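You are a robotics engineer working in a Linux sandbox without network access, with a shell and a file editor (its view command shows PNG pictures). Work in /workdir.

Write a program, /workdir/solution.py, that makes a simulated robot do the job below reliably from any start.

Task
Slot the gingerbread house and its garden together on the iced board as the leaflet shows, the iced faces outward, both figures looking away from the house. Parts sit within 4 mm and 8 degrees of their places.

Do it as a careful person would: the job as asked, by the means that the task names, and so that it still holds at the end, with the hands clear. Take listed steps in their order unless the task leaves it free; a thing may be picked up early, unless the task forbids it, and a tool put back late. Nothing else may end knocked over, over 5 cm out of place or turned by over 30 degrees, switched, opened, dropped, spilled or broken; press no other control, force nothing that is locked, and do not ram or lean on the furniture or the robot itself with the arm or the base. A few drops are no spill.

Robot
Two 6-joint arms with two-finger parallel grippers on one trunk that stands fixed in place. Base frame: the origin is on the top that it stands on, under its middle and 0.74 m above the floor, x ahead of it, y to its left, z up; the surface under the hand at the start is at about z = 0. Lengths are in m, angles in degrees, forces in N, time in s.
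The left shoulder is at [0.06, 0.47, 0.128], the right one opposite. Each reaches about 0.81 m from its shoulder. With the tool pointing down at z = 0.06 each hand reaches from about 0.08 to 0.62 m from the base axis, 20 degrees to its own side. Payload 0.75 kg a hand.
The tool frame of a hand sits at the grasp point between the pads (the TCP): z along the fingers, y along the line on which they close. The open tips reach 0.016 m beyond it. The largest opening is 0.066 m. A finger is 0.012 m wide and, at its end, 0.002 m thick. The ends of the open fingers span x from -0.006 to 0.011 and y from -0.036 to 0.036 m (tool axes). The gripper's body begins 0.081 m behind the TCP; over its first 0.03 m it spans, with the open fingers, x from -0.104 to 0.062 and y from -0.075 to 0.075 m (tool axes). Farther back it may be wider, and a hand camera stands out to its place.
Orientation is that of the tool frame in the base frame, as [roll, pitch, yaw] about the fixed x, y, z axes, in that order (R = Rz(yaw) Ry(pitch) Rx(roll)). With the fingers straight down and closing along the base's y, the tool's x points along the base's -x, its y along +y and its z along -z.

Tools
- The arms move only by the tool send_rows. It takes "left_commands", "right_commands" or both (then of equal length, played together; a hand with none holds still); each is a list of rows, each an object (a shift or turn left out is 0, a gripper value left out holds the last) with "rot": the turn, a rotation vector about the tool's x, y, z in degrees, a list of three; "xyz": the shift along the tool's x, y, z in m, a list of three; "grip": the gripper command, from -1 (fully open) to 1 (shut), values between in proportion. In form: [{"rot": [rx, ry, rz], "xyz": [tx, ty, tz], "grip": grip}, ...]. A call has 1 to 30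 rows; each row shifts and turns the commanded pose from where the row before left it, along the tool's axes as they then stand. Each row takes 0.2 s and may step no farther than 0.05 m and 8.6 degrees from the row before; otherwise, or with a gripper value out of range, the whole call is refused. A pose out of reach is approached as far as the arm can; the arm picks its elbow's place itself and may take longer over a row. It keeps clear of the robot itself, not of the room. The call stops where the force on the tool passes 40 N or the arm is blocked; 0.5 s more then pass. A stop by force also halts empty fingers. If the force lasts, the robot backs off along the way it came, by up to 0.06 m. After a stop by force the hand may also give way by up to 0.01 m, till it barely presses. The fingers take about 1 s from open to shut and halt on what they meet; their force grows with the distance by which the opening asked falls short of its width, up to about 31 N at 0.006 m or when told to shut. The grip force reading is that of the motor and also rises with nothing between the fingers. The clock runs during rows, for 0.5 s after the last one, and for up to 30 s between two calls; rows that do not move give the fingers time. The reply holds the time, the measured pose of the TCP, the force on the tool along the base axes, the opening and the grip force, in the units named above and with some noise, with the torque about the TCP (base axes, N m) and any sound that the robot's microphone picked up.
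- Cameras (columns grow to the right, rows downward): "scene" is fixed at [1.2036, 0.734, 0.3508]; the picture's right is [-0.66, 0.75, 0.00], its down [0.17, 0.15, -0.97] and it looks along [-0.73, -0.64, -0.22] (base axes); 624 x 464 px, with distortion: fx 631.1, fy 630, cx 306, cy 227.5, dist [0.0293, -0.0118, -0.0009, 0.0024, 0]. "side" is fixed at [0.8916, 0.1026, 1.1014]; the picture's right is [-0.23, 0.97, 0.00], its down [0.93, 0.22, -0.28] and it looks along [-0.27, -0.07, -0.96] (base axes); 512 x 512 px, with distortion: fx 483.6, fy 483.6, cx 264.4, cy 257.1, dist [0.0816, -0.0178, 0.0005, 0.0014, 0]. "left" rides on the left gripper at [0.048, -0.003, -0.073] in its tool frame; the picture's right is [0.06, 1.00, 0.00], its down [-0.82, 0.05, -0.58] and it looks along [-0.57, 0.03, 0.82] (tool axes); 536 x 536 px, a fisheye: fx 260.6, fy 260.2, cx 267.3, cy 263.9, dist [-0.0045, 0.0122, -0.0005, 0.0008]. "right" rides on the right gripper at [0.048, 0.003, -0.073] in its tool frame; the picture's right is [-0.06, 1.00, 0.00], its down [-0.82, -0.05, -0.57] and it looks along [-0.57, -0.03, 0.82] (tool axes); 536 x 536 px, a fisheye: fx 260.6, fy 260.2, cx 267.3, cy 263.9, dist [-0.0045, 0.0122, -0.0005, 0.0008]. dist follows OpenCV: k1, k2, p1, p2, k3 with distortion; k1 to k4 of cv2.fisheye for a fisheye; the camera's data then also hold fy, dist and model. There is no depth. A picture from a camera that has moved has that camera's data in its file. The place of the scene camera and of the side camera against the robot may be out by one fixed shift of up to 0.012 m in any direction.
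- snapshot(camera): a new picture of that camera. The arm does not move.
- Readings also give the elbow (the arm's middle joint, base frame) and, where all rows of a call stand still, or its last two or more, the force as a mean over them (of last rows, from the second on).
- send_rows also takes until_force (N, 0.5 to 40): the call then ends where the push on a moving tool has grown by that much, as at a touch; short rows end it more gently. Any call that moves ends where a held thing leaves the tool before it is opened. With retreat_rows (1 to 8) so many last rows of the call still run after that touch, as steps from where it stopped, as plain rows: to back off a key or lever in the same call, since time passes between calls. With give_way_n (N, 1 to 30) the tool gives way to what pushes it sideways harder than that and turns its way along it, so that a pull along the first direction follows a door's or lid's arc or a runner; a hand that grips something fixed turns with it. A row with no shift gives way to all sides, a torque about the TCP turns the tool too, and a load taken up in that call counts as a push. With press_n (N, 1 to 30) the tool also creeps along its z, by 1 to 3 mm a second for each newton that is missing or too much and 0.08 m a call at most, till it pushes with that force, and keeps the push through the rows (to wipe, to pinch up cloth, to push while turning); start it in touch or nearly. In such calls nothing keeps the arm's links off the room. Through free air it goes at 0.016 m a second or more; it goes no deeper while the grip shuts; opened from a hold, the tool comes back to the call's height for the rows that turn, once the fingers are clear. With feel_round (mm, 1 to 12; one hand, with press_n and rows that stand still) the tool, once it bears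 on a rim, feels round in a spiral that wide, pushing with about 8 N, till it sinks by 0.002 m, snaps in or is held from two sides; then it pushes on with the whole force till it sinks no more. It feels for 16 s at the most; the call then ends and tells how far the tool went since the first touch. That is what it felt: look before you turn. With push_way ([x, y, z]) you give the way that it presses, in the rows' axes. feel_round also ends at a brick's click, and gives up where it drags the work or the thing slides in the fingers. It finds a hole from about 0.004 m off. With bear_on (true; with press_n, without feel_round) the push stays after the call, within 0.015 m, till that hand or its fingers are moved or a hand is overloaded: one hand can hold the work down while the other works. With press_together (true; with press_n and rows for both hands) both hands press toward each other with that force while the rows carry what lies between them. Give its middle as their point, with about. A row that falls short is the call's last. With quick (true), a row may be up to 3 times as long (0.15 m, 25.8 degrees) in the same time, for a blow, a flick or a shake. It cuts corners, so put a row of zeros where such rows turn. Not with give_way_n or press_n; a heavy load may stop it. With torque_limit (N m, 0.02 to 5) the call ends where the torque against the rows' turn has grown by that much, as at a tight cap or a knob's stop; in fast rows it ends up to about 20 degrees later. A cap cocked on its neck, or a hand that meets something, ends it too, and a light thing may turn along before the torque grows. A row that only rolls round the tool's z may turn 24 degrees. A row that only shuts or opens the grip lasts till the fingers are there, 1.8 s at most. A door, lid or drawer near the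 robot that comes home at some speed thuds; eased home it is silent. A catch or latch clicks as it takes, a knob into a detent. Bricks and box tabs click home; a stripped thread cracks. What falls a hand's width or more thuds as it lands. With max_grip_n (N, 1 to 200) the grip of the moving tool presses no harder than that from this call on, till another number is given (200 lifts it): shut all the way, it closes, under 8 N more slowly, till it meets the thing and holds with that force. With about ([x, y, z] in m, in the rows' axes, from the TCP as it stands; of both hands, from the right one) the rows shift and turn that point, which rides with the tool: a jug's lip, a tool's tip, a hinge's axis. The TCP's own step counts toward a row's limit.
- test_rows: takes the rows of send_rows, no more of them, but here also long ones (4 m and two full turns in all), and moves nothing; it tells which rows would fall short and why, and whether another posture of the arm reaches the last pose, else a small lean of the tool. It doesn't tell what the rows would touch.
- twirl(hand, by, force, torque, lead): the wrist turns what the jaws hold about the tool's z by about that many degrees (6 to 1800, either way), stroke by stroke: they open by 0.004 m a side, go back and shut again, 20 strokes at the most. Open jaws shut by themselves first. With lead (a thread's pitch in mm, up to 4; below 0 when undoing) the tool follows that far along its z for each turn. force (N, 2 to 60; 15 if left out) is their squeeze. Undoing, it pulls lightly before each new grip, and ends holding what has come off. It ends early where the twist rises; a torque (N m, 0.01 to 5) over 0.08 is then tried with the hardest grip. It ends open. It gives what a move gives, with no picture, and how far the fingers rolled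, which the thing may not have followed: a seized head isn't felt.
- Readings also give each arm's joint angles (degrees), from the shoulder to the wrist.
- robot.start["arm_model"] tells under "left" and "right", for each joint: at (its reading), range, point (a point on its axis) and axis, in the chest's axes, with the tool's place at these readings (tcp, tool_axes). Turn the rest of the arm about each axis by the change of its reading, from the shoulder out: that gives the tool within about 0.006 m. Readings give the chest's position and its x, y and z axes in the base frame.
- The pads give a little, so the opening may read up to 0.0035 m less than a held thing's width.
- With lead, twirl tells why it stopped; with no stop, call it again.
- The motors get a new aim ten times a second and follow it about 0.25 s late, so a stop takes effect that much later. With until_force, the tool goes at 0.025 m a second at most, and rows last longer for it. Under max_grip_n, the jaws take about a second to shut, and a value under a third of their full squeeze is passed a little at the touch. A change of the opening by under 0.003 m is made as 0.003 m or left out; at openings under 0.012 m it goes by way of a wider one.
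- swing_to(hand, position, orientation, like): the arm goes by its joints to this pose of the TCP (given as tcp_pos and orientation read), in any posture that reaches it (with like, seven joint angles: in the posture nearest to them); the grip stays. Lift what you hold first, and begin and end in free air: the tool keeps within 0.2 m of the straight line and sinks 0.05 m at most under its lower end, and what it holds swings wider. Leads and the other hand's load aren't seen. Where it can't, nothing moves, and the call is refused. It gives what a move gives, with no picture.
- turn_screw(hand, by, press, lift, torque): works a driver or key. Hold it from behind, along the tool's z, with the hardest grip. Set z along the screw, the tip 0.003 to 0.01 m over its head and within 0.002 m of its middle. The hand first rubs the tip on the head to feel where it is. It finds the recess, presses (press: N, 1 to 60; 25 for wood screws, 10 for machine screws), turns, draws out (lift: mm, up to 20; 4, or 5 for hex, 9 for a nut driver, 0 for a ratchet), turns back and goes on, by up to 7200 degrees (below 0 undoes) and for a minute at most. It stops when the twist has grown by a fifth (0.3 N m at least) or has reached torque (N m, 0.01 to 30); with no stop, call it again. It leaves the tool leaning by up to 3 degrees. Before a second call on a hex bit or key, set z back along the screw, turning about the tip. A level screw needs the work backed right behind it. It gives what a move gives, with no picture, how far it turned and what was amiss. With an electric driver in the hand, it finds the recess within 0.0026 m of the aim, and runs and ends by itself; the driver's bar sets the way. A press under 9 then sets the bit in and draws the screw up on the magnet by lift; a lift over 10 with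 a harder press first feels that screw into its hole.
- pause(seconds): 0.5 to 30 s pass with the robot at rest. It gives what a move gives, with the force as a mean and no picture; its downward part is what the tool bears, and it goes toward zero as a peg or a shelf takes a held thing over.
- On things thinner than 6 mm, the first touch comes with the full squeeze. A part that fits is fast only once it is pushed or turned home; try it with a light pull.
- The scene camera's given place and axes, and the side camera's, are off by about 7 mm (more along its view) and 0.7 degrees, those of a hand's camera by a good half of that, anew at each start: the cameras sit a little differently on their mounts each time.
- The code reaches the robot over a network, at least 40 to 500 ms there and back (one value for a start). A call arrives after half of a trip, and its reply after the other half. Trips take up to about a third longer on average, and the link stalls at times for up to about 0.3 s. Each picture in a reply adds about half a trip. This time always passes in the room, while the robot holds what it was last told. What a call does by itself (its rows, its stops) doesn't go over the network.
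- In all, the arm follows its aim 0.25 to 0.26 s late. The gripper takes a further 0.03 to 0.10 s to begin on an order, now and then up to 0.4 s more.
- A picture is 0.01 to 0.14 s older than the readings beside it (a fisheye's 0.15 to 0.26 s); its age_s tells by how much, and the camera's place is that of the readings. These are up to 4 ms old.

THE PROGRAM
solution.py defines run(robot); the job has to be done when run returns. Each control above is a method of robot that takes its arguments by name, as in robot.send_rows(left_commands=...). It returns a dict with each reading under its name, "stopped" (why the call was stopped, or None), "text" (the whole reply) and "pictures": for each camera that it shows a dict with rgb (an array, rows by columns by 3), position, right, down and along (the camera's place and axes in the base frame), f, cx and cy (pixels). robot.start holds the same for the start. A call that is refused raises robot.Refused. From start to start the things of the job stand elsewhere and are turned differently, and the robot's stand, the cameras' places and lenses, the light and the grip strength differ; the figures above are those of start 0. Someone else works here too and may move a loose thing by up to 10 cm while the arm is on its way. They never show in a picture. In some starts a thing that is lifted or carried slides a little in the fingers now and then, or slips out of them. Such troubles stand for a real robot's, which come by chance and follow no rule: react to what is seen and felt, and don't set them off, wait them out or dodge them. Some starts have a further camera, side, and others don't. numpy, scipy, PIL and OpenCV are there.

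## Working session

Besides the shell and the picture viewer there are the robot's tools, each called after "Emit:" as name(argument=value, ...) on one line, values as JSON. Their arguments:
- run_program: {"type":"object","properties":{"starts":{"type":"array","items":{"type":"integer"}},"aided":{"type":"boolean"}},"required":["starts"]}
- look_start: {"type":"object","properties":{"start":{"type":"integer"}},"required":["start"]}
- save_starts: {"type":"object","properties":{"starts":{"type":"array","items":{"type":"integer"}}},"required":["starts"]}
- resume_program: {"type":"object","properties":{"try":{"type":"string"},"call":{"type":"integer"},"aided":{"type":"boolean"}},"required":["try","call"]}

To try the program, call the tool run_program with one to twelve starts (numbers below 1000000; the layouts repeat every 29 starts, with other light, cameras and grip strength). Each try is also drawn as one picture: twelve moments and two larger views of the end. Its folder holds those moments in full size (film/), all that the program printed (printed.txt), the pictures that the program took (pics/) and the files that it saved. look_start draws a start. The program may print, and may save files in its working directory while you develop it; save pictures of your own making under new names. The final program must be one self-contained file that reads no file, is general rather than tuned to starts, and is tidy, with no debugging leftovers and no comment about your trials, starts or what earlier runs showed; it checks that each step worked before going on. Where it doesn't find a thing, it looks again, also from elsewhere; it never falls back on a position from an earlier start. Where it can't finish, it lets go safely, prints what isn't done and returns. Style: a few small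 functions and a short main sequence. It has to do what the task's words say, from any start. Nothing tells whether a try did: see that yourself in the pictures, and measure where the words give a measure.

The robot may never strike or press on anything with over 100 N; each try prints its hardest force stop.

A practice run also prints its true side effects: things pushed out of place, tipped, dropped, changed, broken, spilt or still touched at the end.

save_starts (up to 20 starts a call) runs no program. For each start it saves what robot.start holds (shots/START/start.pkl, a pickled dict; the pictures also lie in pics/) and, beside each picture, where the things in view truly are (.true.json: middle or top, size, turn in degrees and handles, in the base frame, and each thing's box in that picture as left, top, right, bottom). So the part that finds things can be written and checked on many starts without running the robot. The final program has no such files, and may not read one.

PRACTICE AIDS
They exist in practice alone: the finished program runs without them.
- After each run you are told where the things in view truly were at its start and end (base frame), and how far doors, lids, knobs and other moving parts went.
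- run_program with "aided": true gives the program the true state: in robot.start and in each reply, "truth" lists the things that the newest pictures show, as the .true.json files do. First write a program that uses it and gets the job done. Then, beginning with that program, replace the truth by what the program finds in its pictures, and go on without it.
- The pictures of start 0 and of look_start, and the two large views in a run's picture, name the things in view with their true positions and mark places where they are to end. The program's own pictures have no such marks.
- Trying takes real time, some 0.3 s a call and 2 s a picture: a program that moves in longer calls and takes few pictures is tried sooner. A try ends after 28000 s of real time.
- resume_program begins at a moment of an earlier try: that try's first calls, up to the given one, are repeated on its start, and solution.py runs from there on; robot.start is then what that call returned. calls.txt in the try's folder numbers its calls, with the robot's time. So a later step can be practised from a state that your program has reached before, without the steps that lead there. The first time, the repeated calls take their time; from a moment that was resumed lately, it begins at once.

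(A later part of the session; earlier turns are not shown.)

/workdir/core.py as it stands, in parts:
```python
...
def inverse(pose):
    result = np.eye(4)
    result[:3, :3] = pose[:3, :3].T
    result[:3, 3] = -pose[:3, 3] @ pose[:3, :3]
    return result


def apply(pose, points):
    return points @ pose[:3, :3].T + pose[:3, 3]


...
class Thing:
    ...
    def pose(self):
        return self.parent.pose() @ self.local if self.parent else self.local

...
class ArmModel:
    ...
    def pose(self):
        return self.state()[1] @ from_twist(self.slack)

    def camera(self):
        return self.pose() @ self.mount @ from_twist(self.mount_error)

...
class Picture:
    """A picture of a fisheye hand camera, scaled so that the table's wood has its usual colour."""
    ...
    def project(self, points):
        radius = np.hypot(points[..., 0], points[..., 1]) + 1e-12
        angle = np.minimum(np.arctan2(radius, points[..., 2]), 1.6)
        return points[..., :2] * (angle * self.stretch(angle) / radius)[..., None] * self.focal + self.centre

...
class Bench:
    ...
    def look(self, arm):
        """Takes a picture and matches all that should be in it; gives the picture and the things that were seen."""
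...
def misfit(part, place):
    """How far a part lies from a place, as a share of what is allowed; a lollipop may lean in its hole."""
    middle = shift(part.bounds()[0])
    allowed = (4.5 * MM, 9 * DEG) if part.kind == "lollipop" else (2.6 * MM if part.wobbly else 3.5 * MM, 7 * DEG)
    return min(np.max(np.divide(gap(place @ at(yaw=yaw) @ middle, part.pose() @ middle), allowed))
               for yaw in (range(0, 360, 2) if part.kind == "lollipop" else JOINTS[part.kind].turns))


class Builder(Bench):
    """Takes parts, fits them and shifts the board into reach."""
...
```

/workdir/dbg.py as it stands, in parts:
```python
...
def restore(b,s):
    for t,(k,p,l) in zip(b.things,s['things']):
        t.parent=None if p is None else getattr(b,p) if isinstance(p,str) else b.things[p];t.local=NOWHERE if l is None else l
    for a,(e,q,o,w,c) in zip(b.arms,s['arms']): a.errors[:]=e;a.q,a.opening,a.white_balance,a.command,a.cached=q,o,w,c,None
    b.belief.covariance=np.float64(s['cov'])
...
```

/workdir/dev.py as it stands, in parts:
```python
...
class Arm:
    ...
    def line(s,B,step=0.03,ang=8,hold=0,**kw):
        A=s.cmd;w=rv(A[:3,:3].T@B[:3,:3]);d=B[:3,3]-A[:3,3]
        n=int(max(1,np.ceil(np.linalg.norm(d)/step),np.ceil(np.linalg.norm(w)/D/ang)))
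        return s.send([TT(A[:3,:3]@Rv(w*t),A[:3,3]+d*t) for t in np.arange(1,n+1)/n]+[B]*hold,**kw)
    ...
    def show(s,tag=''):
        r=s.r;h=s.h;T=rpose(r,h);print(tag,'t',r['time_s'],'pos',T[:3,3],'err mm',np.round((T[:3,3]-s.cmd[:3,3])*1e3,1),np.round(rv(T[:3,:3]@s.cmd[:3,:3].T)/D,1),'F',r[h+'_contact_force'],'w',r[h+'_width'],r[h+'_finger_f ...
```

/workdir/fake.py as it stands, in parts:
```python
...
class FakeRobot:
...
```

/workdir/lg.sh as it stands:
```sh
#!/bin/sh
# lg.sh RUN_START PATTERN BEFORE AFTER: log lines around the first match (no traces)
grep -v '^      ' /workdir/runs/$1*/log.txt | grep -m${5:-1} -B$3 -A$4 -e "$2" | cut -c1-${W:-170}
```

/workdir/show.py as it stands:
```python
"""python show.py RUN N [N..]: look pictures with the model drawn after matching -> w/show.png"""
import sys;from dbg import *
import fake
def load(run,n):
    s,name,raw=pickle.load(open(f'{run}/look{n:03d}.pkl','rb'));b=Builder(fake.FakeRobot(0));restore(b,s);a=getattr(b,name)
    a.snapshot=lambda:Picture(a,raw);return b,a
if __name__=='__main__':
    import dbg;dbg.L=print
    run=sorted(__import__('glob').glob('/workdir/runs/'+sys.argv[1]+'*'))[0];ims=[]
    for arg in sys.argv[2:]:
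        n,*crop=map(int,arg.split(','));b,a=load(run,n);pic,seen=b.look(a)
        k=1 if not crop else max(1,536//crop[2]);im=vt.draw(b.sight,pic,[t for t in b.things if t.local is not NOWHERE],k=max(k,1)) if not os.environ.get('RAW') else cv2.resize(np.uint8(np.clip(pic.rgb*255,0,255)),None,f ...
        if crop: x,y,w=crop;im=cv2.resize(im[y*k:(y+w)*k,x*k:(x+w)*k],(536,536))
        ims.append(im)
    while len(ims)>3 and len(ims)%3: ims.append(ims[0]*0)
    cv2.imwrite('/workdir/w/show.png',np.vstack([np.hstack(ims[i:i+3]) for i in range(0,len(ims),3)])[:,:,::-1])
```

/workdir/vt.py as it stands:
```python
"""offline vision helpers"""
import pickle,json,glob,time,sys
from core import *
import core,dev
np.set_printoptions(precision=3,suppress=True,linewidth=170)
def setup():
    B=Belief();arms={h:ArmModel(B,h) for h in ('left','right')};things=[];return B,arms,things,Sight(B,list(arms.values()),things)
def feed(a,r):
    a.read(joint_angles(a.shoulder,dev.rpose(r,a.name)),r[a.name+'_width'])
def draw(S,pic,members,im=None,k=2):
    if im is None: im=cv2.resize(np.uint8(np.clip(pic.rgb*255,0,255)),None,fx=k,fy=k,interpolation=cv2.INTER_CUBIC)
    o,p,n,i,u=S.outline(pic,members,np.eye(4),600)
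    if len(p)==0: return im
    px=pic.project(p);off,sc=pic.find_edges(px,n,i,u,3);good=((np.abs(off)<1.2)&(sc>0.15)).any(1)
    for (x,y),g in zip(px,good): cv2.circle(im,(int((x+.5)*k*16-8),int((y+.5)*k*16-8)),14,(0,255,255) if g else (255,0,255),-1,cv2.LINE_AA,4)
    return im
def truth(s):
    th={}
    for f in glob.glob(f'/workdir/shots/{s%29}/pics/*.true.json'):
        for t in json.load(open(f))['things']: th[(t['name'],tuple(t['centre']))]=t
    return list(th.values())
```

View /workdir/w/show.png

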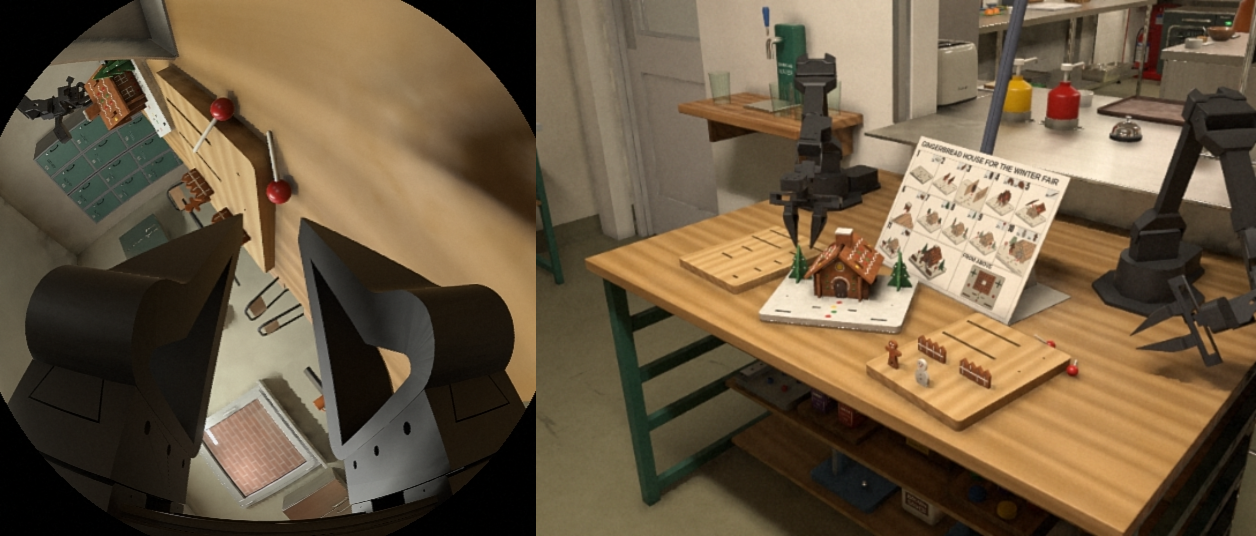

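```bash
cd /workdir; cat > t30.py <<'E'
import sys,glob;from dbg import *
import show,fake
run='/workdir/runs/032_start39';P=np.array([0.24,0.76,0.27])
b=Builder(fake.FakeRobot(0));res=[]
for f in sorted(glob.glob(run+'/look*.pkl')):
    s,name,raw=pickle.load(open(f,'rb'));restore(b,s);a=getattr(b,name);p=apply(inverse(a.camera()),P)
    ang=np.arccos(p[2]/np.linalg.norm(p))/DEG
    res.append((ang,f,np.linalg.norm(p)))
res.sort();ims=[]
for ang,f,d in res[:3]:
    s,name,raw=pickle.load(open(f,'rb'));restore(b,s);a=getattr(b,name);pic=Picture(a,raw)
    im=raw['rgb'].copy();px=pic.project(apply(inverse(a.camera()),P));cv2.circle(im,tuple(int(v) for v in px),6,(255,0,255),1);ims.append(im);print(ang,f,d,name)
cv2.imwrite('w/show.png',np.hstack(ims)[:,:,::-1])
E
python t30.py
```

```text
15.753384768483697 /workdir/runs/032_start39/look267.pkl 0.9160012239330222 right
24.215966092918276 /workdir/runs/032_start39/look234.pkl 0.6988132436488622 right
24.28593850460217 /workdir/runs/032_start39/look232.pkl 0.6990171591848197 right
```

View /workdir/w/show.png

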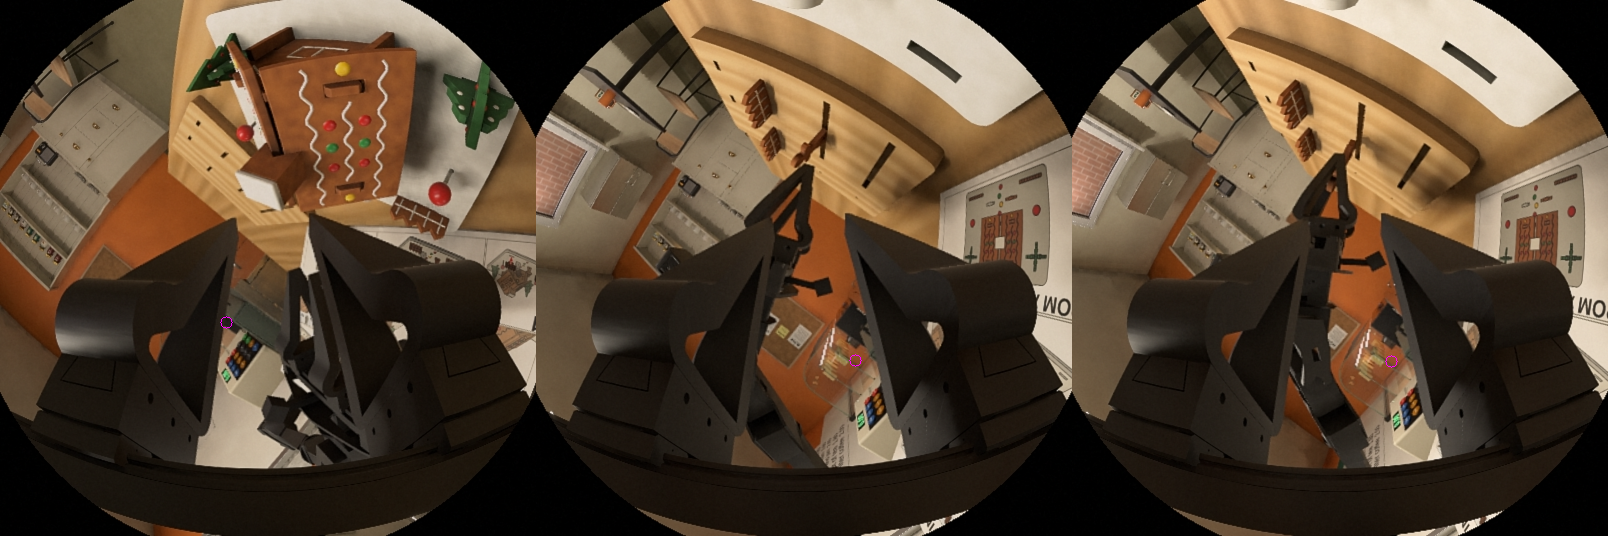

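```bash
cd /workdir; RAW=1 python show.py 032_start39 234,230,260,170 232,230,260,170 >/dev/null
```

```text
(no output)
```

View /workdir/w/show.png

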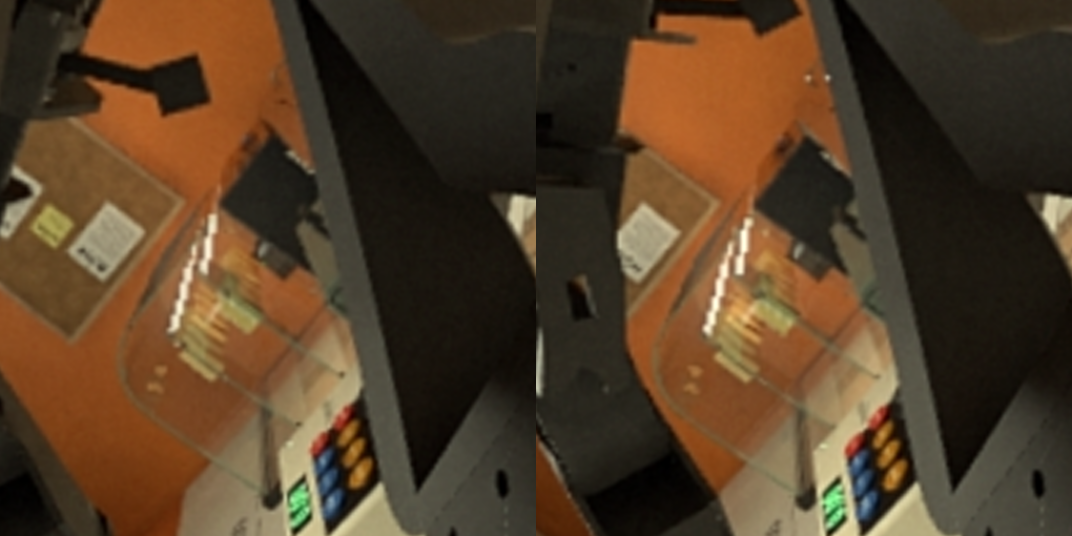

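```bash
cd /workdir; python - <<'E'
import json,numpy as np
c=json.load(open('runs/033_start39/pics/1049_scene.json'))
for u,v in ((506,459),(624,346),(45,225)):
    d=np.array(c['along'])+np.array(c['right'])*(u-c['cx'])/c['f']+np.array(c['down'])*(v-c['cy'])/c['f'];p=np.array(c['position']);print(p-d*p[2]/d[2])
E
W=150 ./lg.sh 032_start31 'TROUBLE the roof' 22 14
```

```text
[0.70904998 0.70770876 0.        ]
[0.30048974 0.74864573 0.        ]
[ 0.71875117 -0.58028054  0.        ]
   look 57 l board:84/372 leafle:95/80 rack:86/159 window:99/187
   look 58 r board:81/249 rack:92/255 window:92/28
   inhand [-0.1 0.2 4.2 | -0.1 3.1 0.1] q [  48.4   34.1   50.5   -3.4   91.4 -133. ]
    engage 56 [0. 0.] True
    engage 28 [0. 0.] True
    home True
   release w 4.7
   look 59 l board:84/300 leafle:96/80 rack:95/279 window:96/105
   look 60 r board:87/289 leafle:100/28 rack:95/261 window:87/39
DONE window gable misses 0 seen at [0.9 -0.2 -0.8 | -0.6 -0.3 0.3]
MOVE roof left cost 1.4 width 6 lean 38 tip 0 grasp at [-62.   0.   9.] board (425,-3,182) call 353 t 478
   look 61 l rack:80/193 chimne:90/61
   look 62 l rack:83/125 lollip:100/15
   grip roof w 4.7 err [0.4 0.0 -0.6 | -0.1 0.3 -0.1] q [ -33.5   38.1   73.    28.2   88.7 -116.9]
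   look 63 r board:94/70 leafle:100/59 rack:92/410 roof:98/200
   look 64 l board:89/115 leafle:100/50 roof:100/18
   inhand [-0.7 -0.0 0.2 | -0.0 0.2 -0.1] q [-33.4  43.6  61.6 -62.5  90.3  49.2]
    engage 11 [0. 0.] True
    home True
   release w 4.7
   look 65 r board:83/119 leafle:98/60 rack:88/406 roof:68/212 chimne:62/106
   look 66 l board:84/147 leafle:98/67 roof:68/22
TROUBLE the roof does not sit in its place call 395 let_go <carry_out <place <build
STROKE (425,-3,182) to [ 435.   25. -195.] n 8 call 395
   look 67 r board:91/91 leafle:100/75 rack:88/217 roof:98/88
   grip board w 44.0 err [0.0 0.4 0.0 | -0.0 0.2 0.1] q [ 60.1  23.2  98.2 -14.3  52.7  68.6]
   look 68 r board:64/64 leafle:100/51 rack:89/95 !roof:9/73
   look 69 r board:61/70 leafle:100/61 !roof:18/96
   look 70 r board:69/65 leafle:98/61 !roof:13/99
   release w 44.0
   look 71 r board:85/78 leafle:98/72 rack:90/44 !roof:23/156
   stroke end (433,28,165)
MOVE roof right cost 1.0 width 6 lean 23 tip 0 grasp at [64.  0. 18.] board (433,28,165) call 422 t 553
   look 72 r board:65/164 leafle:100/65 !rack:91/12 rack:93/175 !roof:17/173
TROUBLE the roof is not seen where it should be call 427 take <carry_out <place <build
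MOVE roof right cost 1.0 width 6 lean 23 tip 0 grasp at [64.  0. 18.] board (434,27,166) call 427 t 557
   look 73 r board:61/189 leafle:100/78 rack:91/204 !roof:12/160
```

```bash
cd /workdir; cat > t31.py <<'E'
"""offset of loose/held part from its nearest place in looks: t31.py RUN KIND n.."""
import sys,glob;from dbg import *
import show,dbg;dbg.L=lambda *a:None
run=sorted(glob.glob('/workdir/runs/'+sys.argv[1]+'*'))[0];kind=sys.argv[2]
for n in sys.argv[3:]:
    b,a=show.load(run,int(n));pic,seen=b.look(a)
    d,p,pl=min(((gap(p.pose(),b.board.pose()@pl)[0],p,pl) for k,pl in STEPS if k==kind for p in b.things if p.kind==kind and p.parent is not b.board),key=lambda e:e[0])
    print(n,a.name,'held' if p.parent in b.arms else 'free',p in seen,'%.2f/%d'%(p.support,p.edges_seen),tw(inverse(b.board.pose()@pl)@p.pose()),'misfit %.2f'%misfit(p,b.board.pose()@pl),'board',tw(b.board.pose()))
E
for s in 35 39 33; do grep -B3 'does not sit' runs/032_start$s/log.txt | grep -v '^      ' | cut -c1-130; done
```

```text
   release w 5.0
   look 45 l board:76/232 leafle:98/58 rack:81/267 door g:74/190
   look 46 r board:68/269 leafle:96/30 rack:91/207 door g:84/44 lollip:81/59
TROUBLE the door gable does not sit in its place call 287 let_go <carry_out <place <build
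--
   release w 5.0
   look 83 r board:88/152 leafle:100/53 rack:96/266 roof:97/206
   look 84 l board:59/226 leafle:74/146 rack:84/33 roof:97/67
TROUBLE the roof does not sit in its place call 504 let_go <carry_out <place <build
--
   release w 4.8
   look 89 r board:88/196 leafle:100/74 rack:94/409 roof:72/215
   look 90 l board:79/164 leafle:67/107 rack:74/39 !roof:76/17
TROUBLE the roof does not sit in its place call 551 let_go <carry_out <place <build
   release w 5.0
   look 104 r board:91/106 leafle:91/151 rack:95/328 !rack:30/68 roof:89/139 chimne:93/133
   look 105 l board:87/207 rack:88/220 rack:93/168 roof:98/80
TROUBLE the roof does not sit in its place call 588 let_go <carry_out <place <build
   release w 22.4
   look 87 r board:91/222 leafle:98/66 rack:100/31 chimne:94/97 !lollip:82/17
   look 88 l board:94/221 leafle:80/94 rack:88/144 rack:97/276 chimne:95/98
TROUBLE the chimney does not sit in its place call 535 let_go <carry_out <place <build
```

```bash
cd /workdir; python t31.py 032_start31 roof 63 64 65 66 67; echo; python t31.py 032_start35 'door gable' 44 45 46 47; python t31.py 032_start35 roof 82 83 84 85 88 89 90 91; echo; python t31.py 032_start39 roof 103 104 105 106;  python t31.py 032_start33 chimney 86 87 88 89; grep -B9 -A3 'look 65 ' runs/032_start31/log.txt | cut -c1-100
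```

```text
63 right held True 0.98/200 [-5.8 -24.0 4.2 | 0.1 1.0 0.7] misfit 7.15 board [424.9 -3.0 17.8 | -0.2 0.1 -177.9]
64 left held True 1.00/18 [-5.7 -24.3 4.2 | 0.1 1.0 0.9] misfit 7.24 board [425.2 -2.8 17.8 | -0.2 0.1 -178.0]
65 right free True 0.67/212 [2.0 -1.3 -4.6 | 1.5 4.8 -1.9] misfit 1.49 board [425.1 -3.4 17.8 | -0.1 0.1 -178.2]
66 left free True 0.68/22 [1.8 -1.9 -4.9 | 1.0 5.0 -2.2] misfit 1.59 board [425.5 -3.4 17.7 | -0.1 0.1 -178.1]
67 right free True 0.99/87 [0.1 -5.5 -5.2 | -0.6 5.7 -6.0] misfit 2.15 board [425.3 -3.5 17.7 | -0.1 0.1 -178.0]

44 right held True 1.00/21 [2.7 1.1 23.0 | 0.0 -6.2 0.2] misfit 6.53 board [445.4 -18.5 17.7 | 0.2 -0.1 -165.3]
45 left free True 0.74/191 [-0.8 2.7 19.0 | 0.7 -8.2 1.5] misfit 5.77 board [445.3 -18.9 17.7 | 0.2 -0.1 -165.3]
46 right free True 0.84/44 [-0.5 1.7 20.4 | 1.5 -8.8 0.6] misfit 6.12 board [445.2 -18.8 17.7 | 0.2 -0.1 -165.2]
47 right free True 0.75/167 [-0.4 1.1 20.7 | 1.3 -9.0 0.6] misfit 6.20 board [445.4 -19.0 17.7 | 0.2 -0.1 -165.3]
82 left held True 0.96/23 [3.7 -20.4 -8.3 | 0.0 0.1 0.1] misfit 6.39 board [449.2 -18.0 17.8 | 0.2 -0.1 -165.5]
83 right free True 0.98/206 [-1.7 -4.2 -5.4 | 2.0 6.2 -5.2] misfit 2.01 board [449.3 -17.6 17.8 | 0.2 -0.1 -165.4]
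84 left free True 0.97/67 [-1.7 -5.2 -5.6 | 3.0 6.4 -5.1] misfit 2.24 board [449.6 -17.6 17.8 | 0.2 -0.1 -165.3]
85 left free True 0.98/166 [-1.3 -5.4 -5.6 | 3.0 6.4 -5.1] misfit 2.25 board [449.5 -17.6 17.8 | 0.2 -0.1 -165.3]
88 left held True 0.89/27 [-7.1 -26.5 7.5 | 0.7 0.1 0.6] misfit 8.14 board [449.5 -17.5 17.8 | 0.2 -0.1 -165.4]
89 right free True 0.69/215 [0.7 -1.1 -5.8 | -0.4 6.4 -2.2] misfit 1.71 board [449.4 -17.7 17.8 | 0.2 -0.1 -165.3]
90 left free False 0.76/17 [0.7 -1.4 -6.0 | -0.4 6.3 -2.4] misfit 1.77 board [449.7 -17.7 17.8 | 0.3 -0.1 -165.4]
91 left free True 0.55/176 [0.8 -3.7 -5.7 | -0.6 6.5 -4.6] misfit 1.96 board [449.8 -17.8 17.8 | 0.3 -0.1 -165.4]

103 left held True 0.95/38 [4.4 -18.4 2.2 | 0.2 0.3 -0.6] misfit 5.45 board [482.1 77.6 17.5 | 0.1 -0.0 166.2]
104 right free True 0.89/140 [2.4 -4.3 -6.3 | 5.3 -7.4 4.9] misfit 2.27 board [482.0 77.5 17.5 | 0.1 -0.0 166.1]
105 left free True 0.99/80 [1.0 -6.0 -5.8 | 4.9 -7.4 5.2] misfit 2.41 board [481.7 77.9 17.6 | 0.1 -0.0 165.9]
106 left free False 0.00/0 [1.0 -6.1 -5.9 | 4.9 -7.3 5.1] misfit 2.44 board [481.3 77.7 17.6 | 0.1 -0.0 166.1]
86 left held True 0.88/57 [2.1 -2.1 28.2 | 1.5 1.1 -0.1] misfit 10.93 board [456.8 -23.9 18.0 | -0.1 0.1 149.8]
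87 right free True 0.95/97 [-0.4 1.8 -1.6 | 0.6 0.9 0.8] misfit 0.90 board [456.9 -24.4 18.0 | -0.1 0.1 149.7]
88 left free True 0.96/98 [-1.0 2.4 -1.3 | 0.6 0.8 0.8] misfit 1.03 board [456.9 -24.2 18.0 | -0.1 0.1 149.8]
89 right free True 0.86/93 [-0.7 2.0 -1.2 | 0.2 0.2 0.9] misfit 0.93 board [456.8 -24.1 18.0 | -0.1 0.1 149.8]
      h 14.1 aside [-1.  -0.3] rot [0.4 0.6 0.3]
      h 12.7 aside [-1.2 -1. ] rot [0.4 0.5 0.4]
      h 13.2 aside [-1.1 -1.1] rot [0.2 0.3 0.4]
      h 6.2 aside [ 0.2 -1.5] rot [ 0.2  0.4 -0.3]
    engage 11 [0. 0.] True
      h 2.3 aside [ 1.3 -1.6] rot [ 0.7  0.1 -1.2]
      h 1.0 aside [ 3.  -0.7] rot [ 0.7  0.  -1.3]
    home True
   release w 4.7
   look 65 r board:83/119 leafle:98/60 rack:88/406 roof:68/212 chimne:62/106
   look 66 l board:84/147 leafle:98/67 roof:68/22
TROUBLE the roof does not sit in its place call 395 let_go <carry_out <place <build
STROKE (425,-3,182) to [ 435.   25. -195.] n 8 call 395
```

```bash
cd /workdir; python show.py 032_start31 63 65 67 >/dev/null
```

```text
(no output)
```

View /workdir/w/show.png

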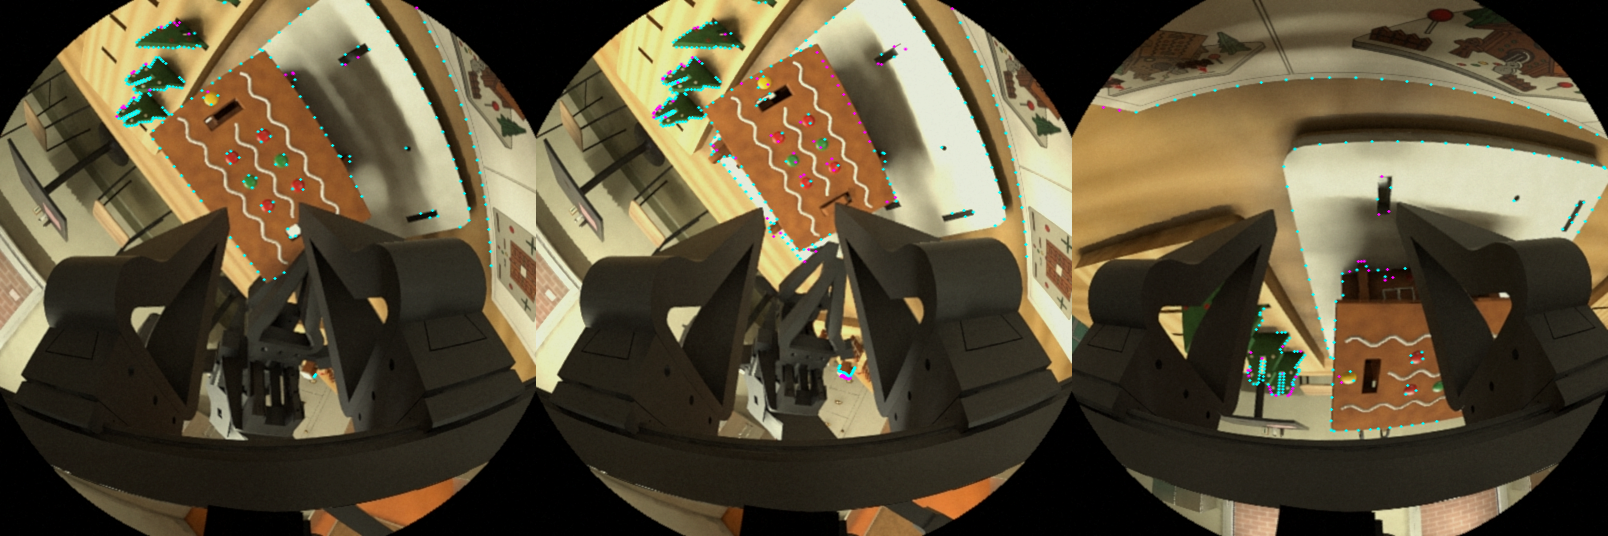

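```bash
cd /workdir; grep -B14 -A14 'look 22 ' runs/032_start34/log.txt | cut -c1-150; cat runs/032_start34/printed.txt | tail -12; sed -n 85,110p runs/032_start34/calls.txt | cut -c1-140
```

```text
      board (504,-34,21)
   look 17 r board:88/89 lollip:56/39
      board (515,-34,43)
   look 18 r board:96/82 leafle:100/20 !rack:35/48
      board (510,-31,68)
   look 19 r board:95/85 leafle:100/18 !rack:48/179 chimne:67/98 lollip:92/111
      board (506,-34,82)
   look 20 r board:91/83 leafle:100/18 rack:50/200 chimne:67/90 lollip:86/113
      board (504,-36,83)
   look 21 r board:98/77 !leafle:100/12 rack:61/118 chimne:73/84 lollip:100/48
   release w 15.4
      board (504,-36,83)
      board (504,-36,83)
      board (504,-36,83)
   look 22 r board:97/107 leafle:100/16 rack:66/116 chimne:79/94 lollip:90/108
      board (504,-37,83)
   stroke end (504,-37,83)
STROKE (504,-37,83) to [465. -75. 120.] n 11 call 106
      board (504,-37,83)
      board (504,-37,83)
   look 23 r !board:16/112 leafle:100/30 rack:94/138
      board (504,-37,83)
      board (504,-37,83)
      board (504,-37,83)
      board (504,-37,83)
      board (504,-37,83)
      board (504,-37,83)
      board (504,-37,83)
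      board (504,-37,83)
the fingers missed the board
the fingers missed the board
the fingers missed the board
the fingers missed the board
the fingers missed the board
Not done: wall, wall, door, door gable, window gable, roof, roof, chimney, lower tree, lower tree, upper tree, upper tree, lollipop, lollipop, snowman, man, fence, fence
S | calls 179 looks 27 real 271 cpu 57
85 161.4 s snapshot
86 166.4 s send_rows
87 167.7 s pause
88 167.9 s snapshot
89 172.7 s send_rows
90 174.0 s pause
91 174.2 s snapshot
92 177.4 s send_rows
93 178.7 s pause
94 179.0 s snapshot
95 181.0 s send_rows
96 182.2 s pause
97 182.5 s snapshot
98 184.9 s send_rows
99 186.2 s pause
100 186.4 s snapshot
101 187.8 s send_rows
102 189.7 s send_rows
103 191.5 s send_rows
104 192.7 s pause
105 193.0 s snapshot
106 195.2 s send_rows
107 200.4 s send_rows
108 207.1 s send_rows
109 208.1 s swing_to
110 209.3 s pause
```

```bash
cd /workdir; python show.py 032_start34 21 22 23 >/dev/null
```

```text
(no output)
```

View /workdir/w/show.png

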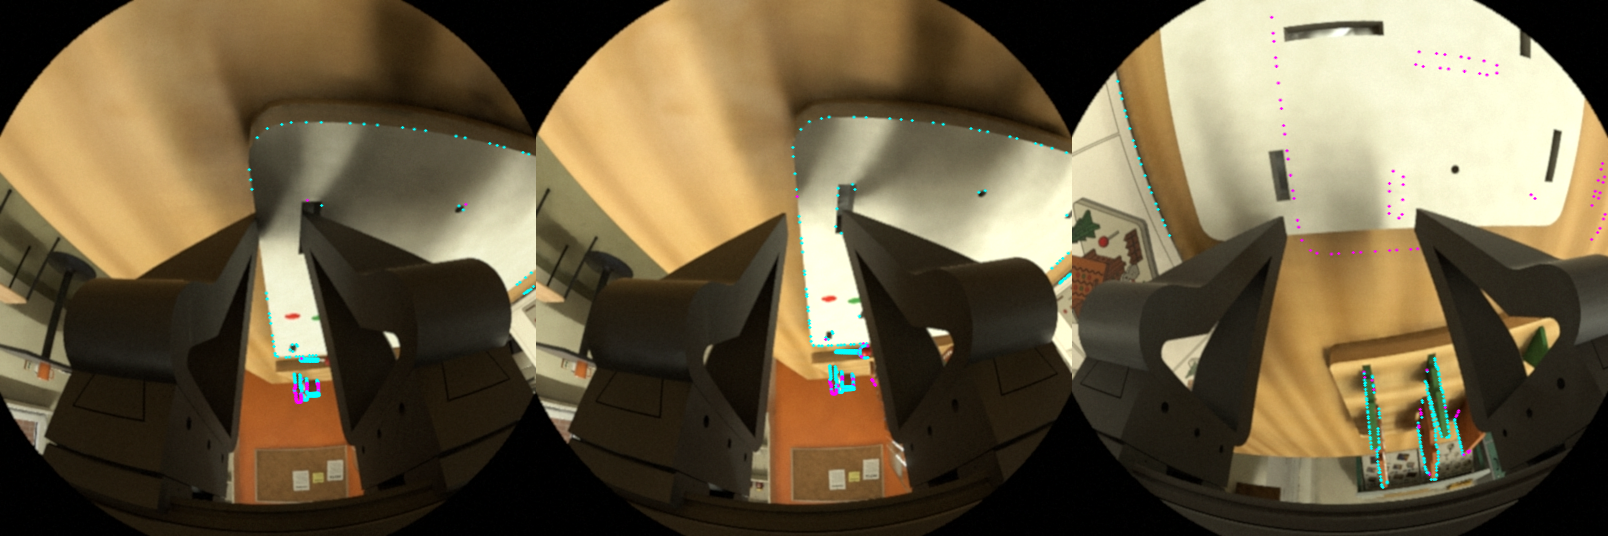

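```bash
cd /workdir; grep -E 'STUDY|TROUBLE|EVENT|MOVE lolli|DONE lolli|grip lolli' runs/032_start37/log.txt | cut -c1-170| head -12; echo; grep -E 'STUDY|TROUBLE|EVENT|MOVE lolli|DONE lolli|grip lolli' runs/032_start38/log.txt | cut -c1-190 | head -14; grep -B3 -m2 STUDY runs/032_start37/log.txt | cut -c1-100;  grep -B3 -A8 -m2 STUDY runs/032_start38/log.txt | grep look | cut -c1-100; cat fake.py fk.sh
```

```text
STUDY [642.2 381.2  12.1] axis [-0.91, 0.38, 0.15]
STUDY [650.6 264.5  11.3] axis [-0.1, -0.98, 0.15]
MOVE lollipop left cost 1.4 width 20 lean 57 tip 11 grasp at [ -3.  -10.9   7.1] board (445,-81,146) call 799 t 889
   grip lollipop w 17.5 err [1.9 0.1 -0.3 | -0.1 0.1 0.1] q [ -0.4  42.1  70.9 -30.5  53.5 121.4]
DONE lollipop misses 0 seen at [0.0 -0.0 -0.0 | -0.0 -0.0 -0.0]
STUDY [651.  264.8  10.7] axis [-0.1, -0.98, 0.17]
TROUBLE no way to bring the lollipop to its place call 857 place <build
STUDY [650.8 264.6  11. ] axis [-0.09, -0.99, 0.14]
TROUBLE no way to bring the lollipop to its place call 869 place <build
STUDY [650.9 264.5  10.7] axis [-0.09, -0.98, 0.15]
TROUBLE no way to bring the lollipop to its place call 881 place <build
STUDY [651.2 264.5   9.5] axis [-0.1, -0.98, 0.17]

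STUDY [647.1 446.1   7.6] axis [0.8, -0.04, -0.6]
STUDY [390.4 500.    9.1] axis [0.76, 0.63, 0.16]
MOVE lollipop left cost 0.9 width 20 lean 40 tip 11 grasp at [-4.1 -0.   9.6] board (475,45,149) call 789 t 938
   grip lollipop w 17.9 err [-0.7 0.7 -0.4 | 0.1 -0.1 -0.1] q [ 14.9  33.2  93.7 -15.5  90.2 -20. ]
DONE lollipop misses 0 seen at [-0.0 0.0 -0.0 | 0.0 0.0 -0.0]
STUDY [646.7 446.9   8. ] axis [0.79, -0.04, -0.61]
MOVE lollipop left cost 3.7 width 20 lean 130 tip 0 grasp at [-11.9  -0.   -6.1] board (475,45,149) call 847 t 1009
   grip lollipop w 16.4 err [-1.4 -1.0 -5.5 | 0.0 -0.5 0.2] q [  2.6  54.5  41.7 -14.4  79.6  -5. ]
EVENT call 867 stopped in row 4 (left hand): the held thing left the tool; the commanded pose is now the measured one ["left joints allow a turn about the tool's z of: [180.0, -170.0]", 'sto
TROUBLE the left arm stopped: stopped in row 4 (left hand): the held thing left the tool; the commanded pose is now the measured one call 867 hear <send <drive <glide <take <carry_out <place
MOVE lollipop left cost 0.3 width 0 lean 130 tip 0 grasp at [-17.   -0.   -8.5] board (476,45,149) call 868 t 1030
TROUBLE the lollipop is not seen where it should be call 875 inspect <bring <carry_out <place <build
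MOVE lollipop left cost 0.3 width 0 lean 130 tip 0 grasp at [-17.   -0.   -8.5] board (475,45,149) call 875 t 1038
TROUBLE the lollipop is not seen where it should be call 881 inspect <bring <carry_out <place <build
   look 129 l rack:78/51 lollip:94/77 lollip:96/27
   look 130 l board:77/201 leafle:96/128 rack:91/316 lollip:92/103 lollip:100/44
   look 131 l board:79/183 leafle:91/73 rack:99/275 chimne:99/139 lollip:97/104 lollip:100/28
STUDY [642.2 381.2  12.1] axis [-0.91, 0.38, 0.15]
   look 132 l board:84/25 leafle:88/34 rack:95/298 lollip:100/116
   look 133 l board:75/183 leafle:76/38 rack:92/212 chimne:86/136 lollip:92/69 lollip:96/95
   look 134 l rack:94/212 lollip:100/17 lollip:96/92
STUDY [650.6 264.5  11.3] axis [-0.1, -0.98, 0.15]
   look 127 l board:74/167 leafle:69/26 rack:89/362 chimne:93/125 lollip:84/82
   look 128 l rack:95/214 lollip:96/114 lollip:98/67
   look 129 l board:72/43 leafle:94/164 rack:89/119 lollip:99/113
   look 130 l board:70/82 leafle:92/155 rack:79/270 lollip:76/109
   look 131 l board:67/151 rack:74/59 chimne:93/148 lollip:86/125
   look 132 l board:78/42 lollip:95/113
   look 133 l board:79/189 rack:92/420 lollip:53/43 lollip:73/110
   look 134 l lollip:98/104
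   look 135 r board:90/154 leafle:98/86 rack:70/285 !lollip:40/25 lollip:98/55
   look 136 l board:91/95 rack:84/365 lollip:65/23 lollip:98/88
"""kinematic stand-in for the robot: tests planning logic only"""
import sys,pickle,time,traceback
from vt import *
class FakeRobot:
    def __init__(s,n): s.start=pickle.load(open(f'/workdir/shots/{n%29}/start.pkl','rb'))
CNT={'calls':0,'looks':0}
def patch():
    def drive(a,goals,pace,rests=0): a.read(goals[-1].copy(),a.opening);CNT['calls']+=1
    def so(a,w): a.read(a.q,w if w>0 else a.expect)
    Arm.drive=drive;Arm.anchor=lambda a:None;Arm.set_opening=so;Arm.squeeze=lambda a,f:so(a,0)
    def look(b,arm):
        CNT['looks']+=1;return None,set(b.things)
    Bench.look=look;Bench.study=lambda *a:None
    g=Builder.grip
    def grip(b,arm,thing,grasp,width): arm.expect=width-0.001;return g(b,arm,thing,grasp,width)
    Builder.grip=grip
    c=Builder.carry_out
    def co(b,plan):
        LOG.append('%s%s%.1f%s'%(plan.part.kind[:2],plan.arm.name[0].upper(),plan.cost,('r' if plan.width>.01 and plan.part.kind not in('chimney','lollipop') or plan.width<.0045 else '')+('d%.0f'%(16-inverse(plan.grasp)[2,3]*1e3)+'b%.0f'%(np.arccos(abs(plan.grasp[2,1]))/DEG)+'r' if plan.width==.02 else '')+('' if plan.base is b.board else 'P')));c(b,plan)
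    Builder.carry_out=co
    lg=Builder.let_go
    def let_go(b,plan):
        plan.arm.read(plan.arm.reading(plan.arm.posture(plan.hand(0))),plan.arm.opening);lg(b,plan)
    Builder.let_go=let_go
    st=Builder.stroke
    def stroke(b,path):
        st(b,path);s=board_state(b.board.pose());LOG.append('[%.0f]'%(s[2]/SWING/DEG%360))
    Builder.stroke=stroke
LOG=[]
def bench(s,pose=None):
    b=Builder(FakeRobot(s));th=truth(s)
    for a in b.arms:
        a.errors[:]=0;a.read(a.rest,0.066);a.command=a.rest
    t=[t for t in th if 'board' in t['name']][0]
    b.board.local=at(t['centre'][0]*1e3,t['centre'][1]*1e3,18,yaw=t['yaw']) if pose is None else at(pose[0],pose[1],18,yaw=pose[2])
    for a,nm,k in ((b.right,'chocolate door','door'),(b.left,'gingerbread man','man')):
        u=[t for t in th if t['name']==nm][0];loc=[p for kk,p in RACKS[a.name] if kk==k][0]
        b.racks[a].local=at(u['centre'][0]*1e3,u['centre'][1]*1e3,20,yaw=u['yaw'])@inverse(loc)
    b.leaflet.local=at(min(285,t['centre'][0]*1e3-185),0,0,yaw=90)
    for l,x in zip(b.lollipops,(300,400)): l.local=at(x,560,10,yaw=180,pitch=80.8)
    rng=np.random.default_rng(s);cs=[[t['centre'] for t in truth(k) if 'lollipop' in t['name']][0] for k in (s,s+7,s+11,s+13,s+3,s+5)]
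    for l in b.lollipops: l.local=NOWHERE
    for l in b.lollipops:
        while l.local is NOWHERE:
            c=np.array(cs.pop(0) if cs else (rng.uniform(.3,.6),.55))*1e3
            for yaw in rng.uniform(0,360,30):
                T=at(c[0],c[1],10,yaw=yaw)@at(x=20)@at(pitch=80.8);r=l.spheres()
                if b.room.space(apply(T,r[:,:3]),r[:,3],(l,),table=False).min()>0: l.local=T;break
    return b
if __name__=='__main__':
  patch()
  for s in map(int,sys.argv[1:]):
    b=bench(s);LOG.clear();t0=time.time()
    W=pickle.load(open('/workdir/w/worlds.pkl','rb'))
    if s in W:
        for t,(k,p,l) in zip(b.things,W[s]['things']): t.local=l
    for kind,local in STEPS:
        try: b.place(kind,local) or b.place(kind,local) or LOG.append('!!twice')
        except Trouble as e:
            LOG.append('!!'+str(e)[:28])
            for p in b.loose_parts(kind,local)[:1]: p.put(b.board,local,SEATED)
            for a in b.arms: a.read(a.rest,0.066)
    print(s,'%.0fs'%(time.time()-t0),' '.join(x for x in LOG if x[0] in '![' or x[-1] in 'rP' or float(x[3:6])>1.75),flush=True)
#!/bin/sh
cd /workdir; export OMP_NUM_THREADS=1 OPENBLAS_NUM_THREADS=1
echo "$@" | tr ' ' '\n' | xargs -P2 -n1 python fake.py > w/fake.txt 2>&1; sort -n w/fake.txt | cut -c1-200
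```

```bash
cd /workdir; RAW=1 python show.py 032_start37 132 133 134 >/dev/null; cp w/show.png w/a.png; RAW=1 python show.py 032_start38 127 128 129 >/dev/null; python -c "
import cv2,numpy as np
cv2.imwrite('w/show.png',cv2.resize(np.vstack([cv2.imread('w/a.png'),cv2.imread('w/show.png')]),None,fx=.85,fy=.85,interpolation=cv2.INTER_AREA))"
```

```text
(no output)
```

View /workdir/w/show.png

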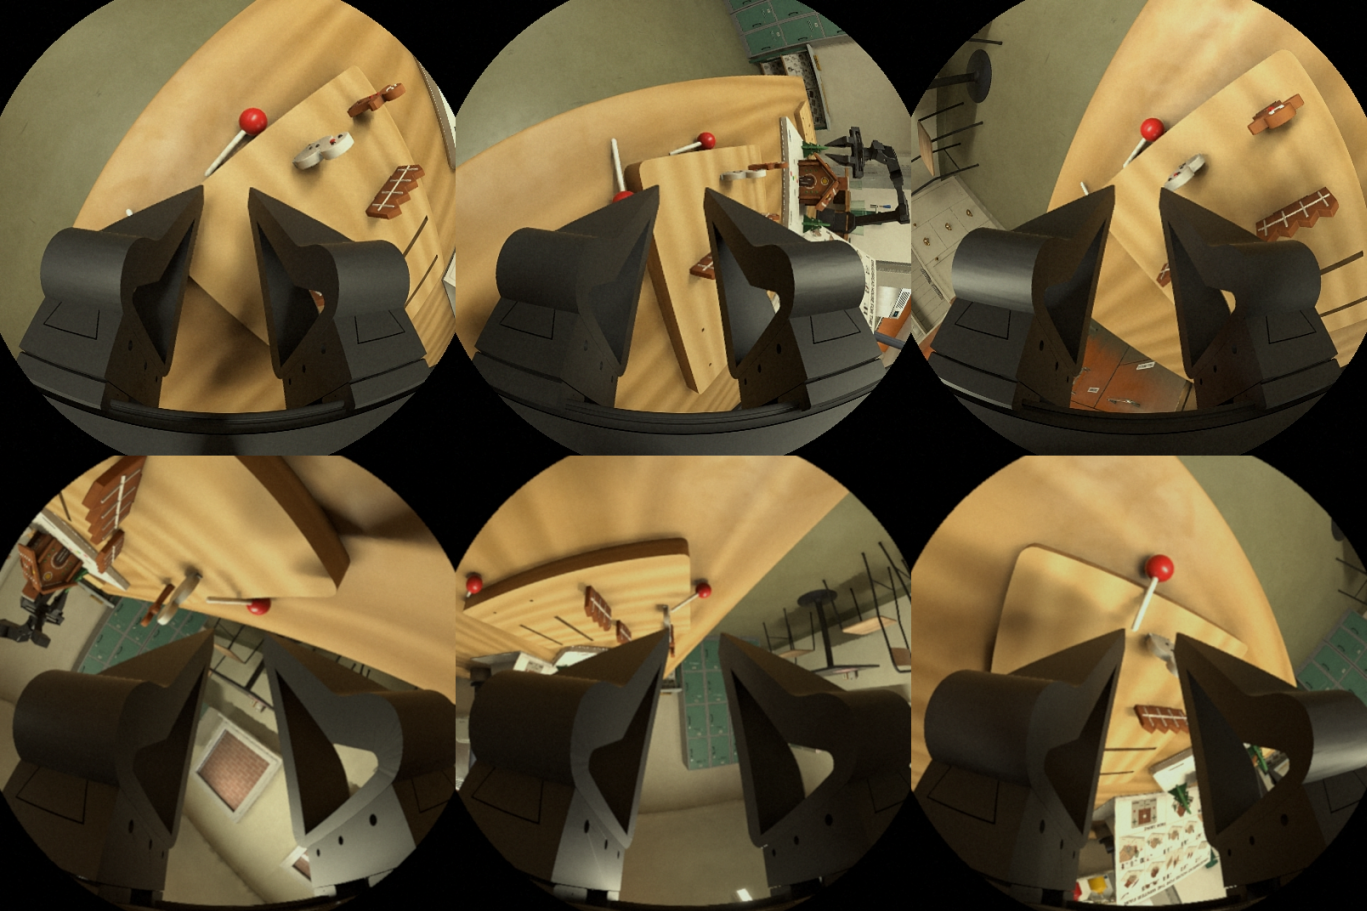

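```bash
cd /workdir; cat > t32.py <<'E'
import pickle,numpy as np,cv2
ims=[]
ys,xs=np.meshgrid(np.arange(-0.95,0.95,0.006),np.arange(-0.3,0.85,0.006))
for s in range(29):
    st=pickle.load(open(f'shots/{s}/start.pkl','rb'));c=st['pictures']['scene']
    P=np.stack([xs,ys,0*xs],-1)-c['position'];z=P@c['along']
    a,b=P@c['right']/z,P@c['down']/z;r=a*a+b*b;k=1+c['dist'][0]*r
    im=cv2.remap(c['rgb'],np.float32(a*k*c['f']+c['cx']),np.float32(b*k*c['f']+c['cy']),cv2.INTER_LINEAR).copy()
    for y in (-.7,-.6,.6,.7): u=int((y+.95)/.006);cv2.line(im,(u,0),(u,400),(255,0,255),1)
    v=int(1/.006);cv2.line(im,(0,v),(400,v),(255,0,255),1)
    cv2.putText(im,str(s),(3,14),0,.5,(255,255,0),1);ims.append(im)
ims.append(ims[0]*0)
cv2.imwrite('w/show.png',np.vstack([np.hstack(ims[i:i+5]) for i in range(0,30,5)])[:,:,::-1])
E
python t32.py
```

```text
(no output)
```

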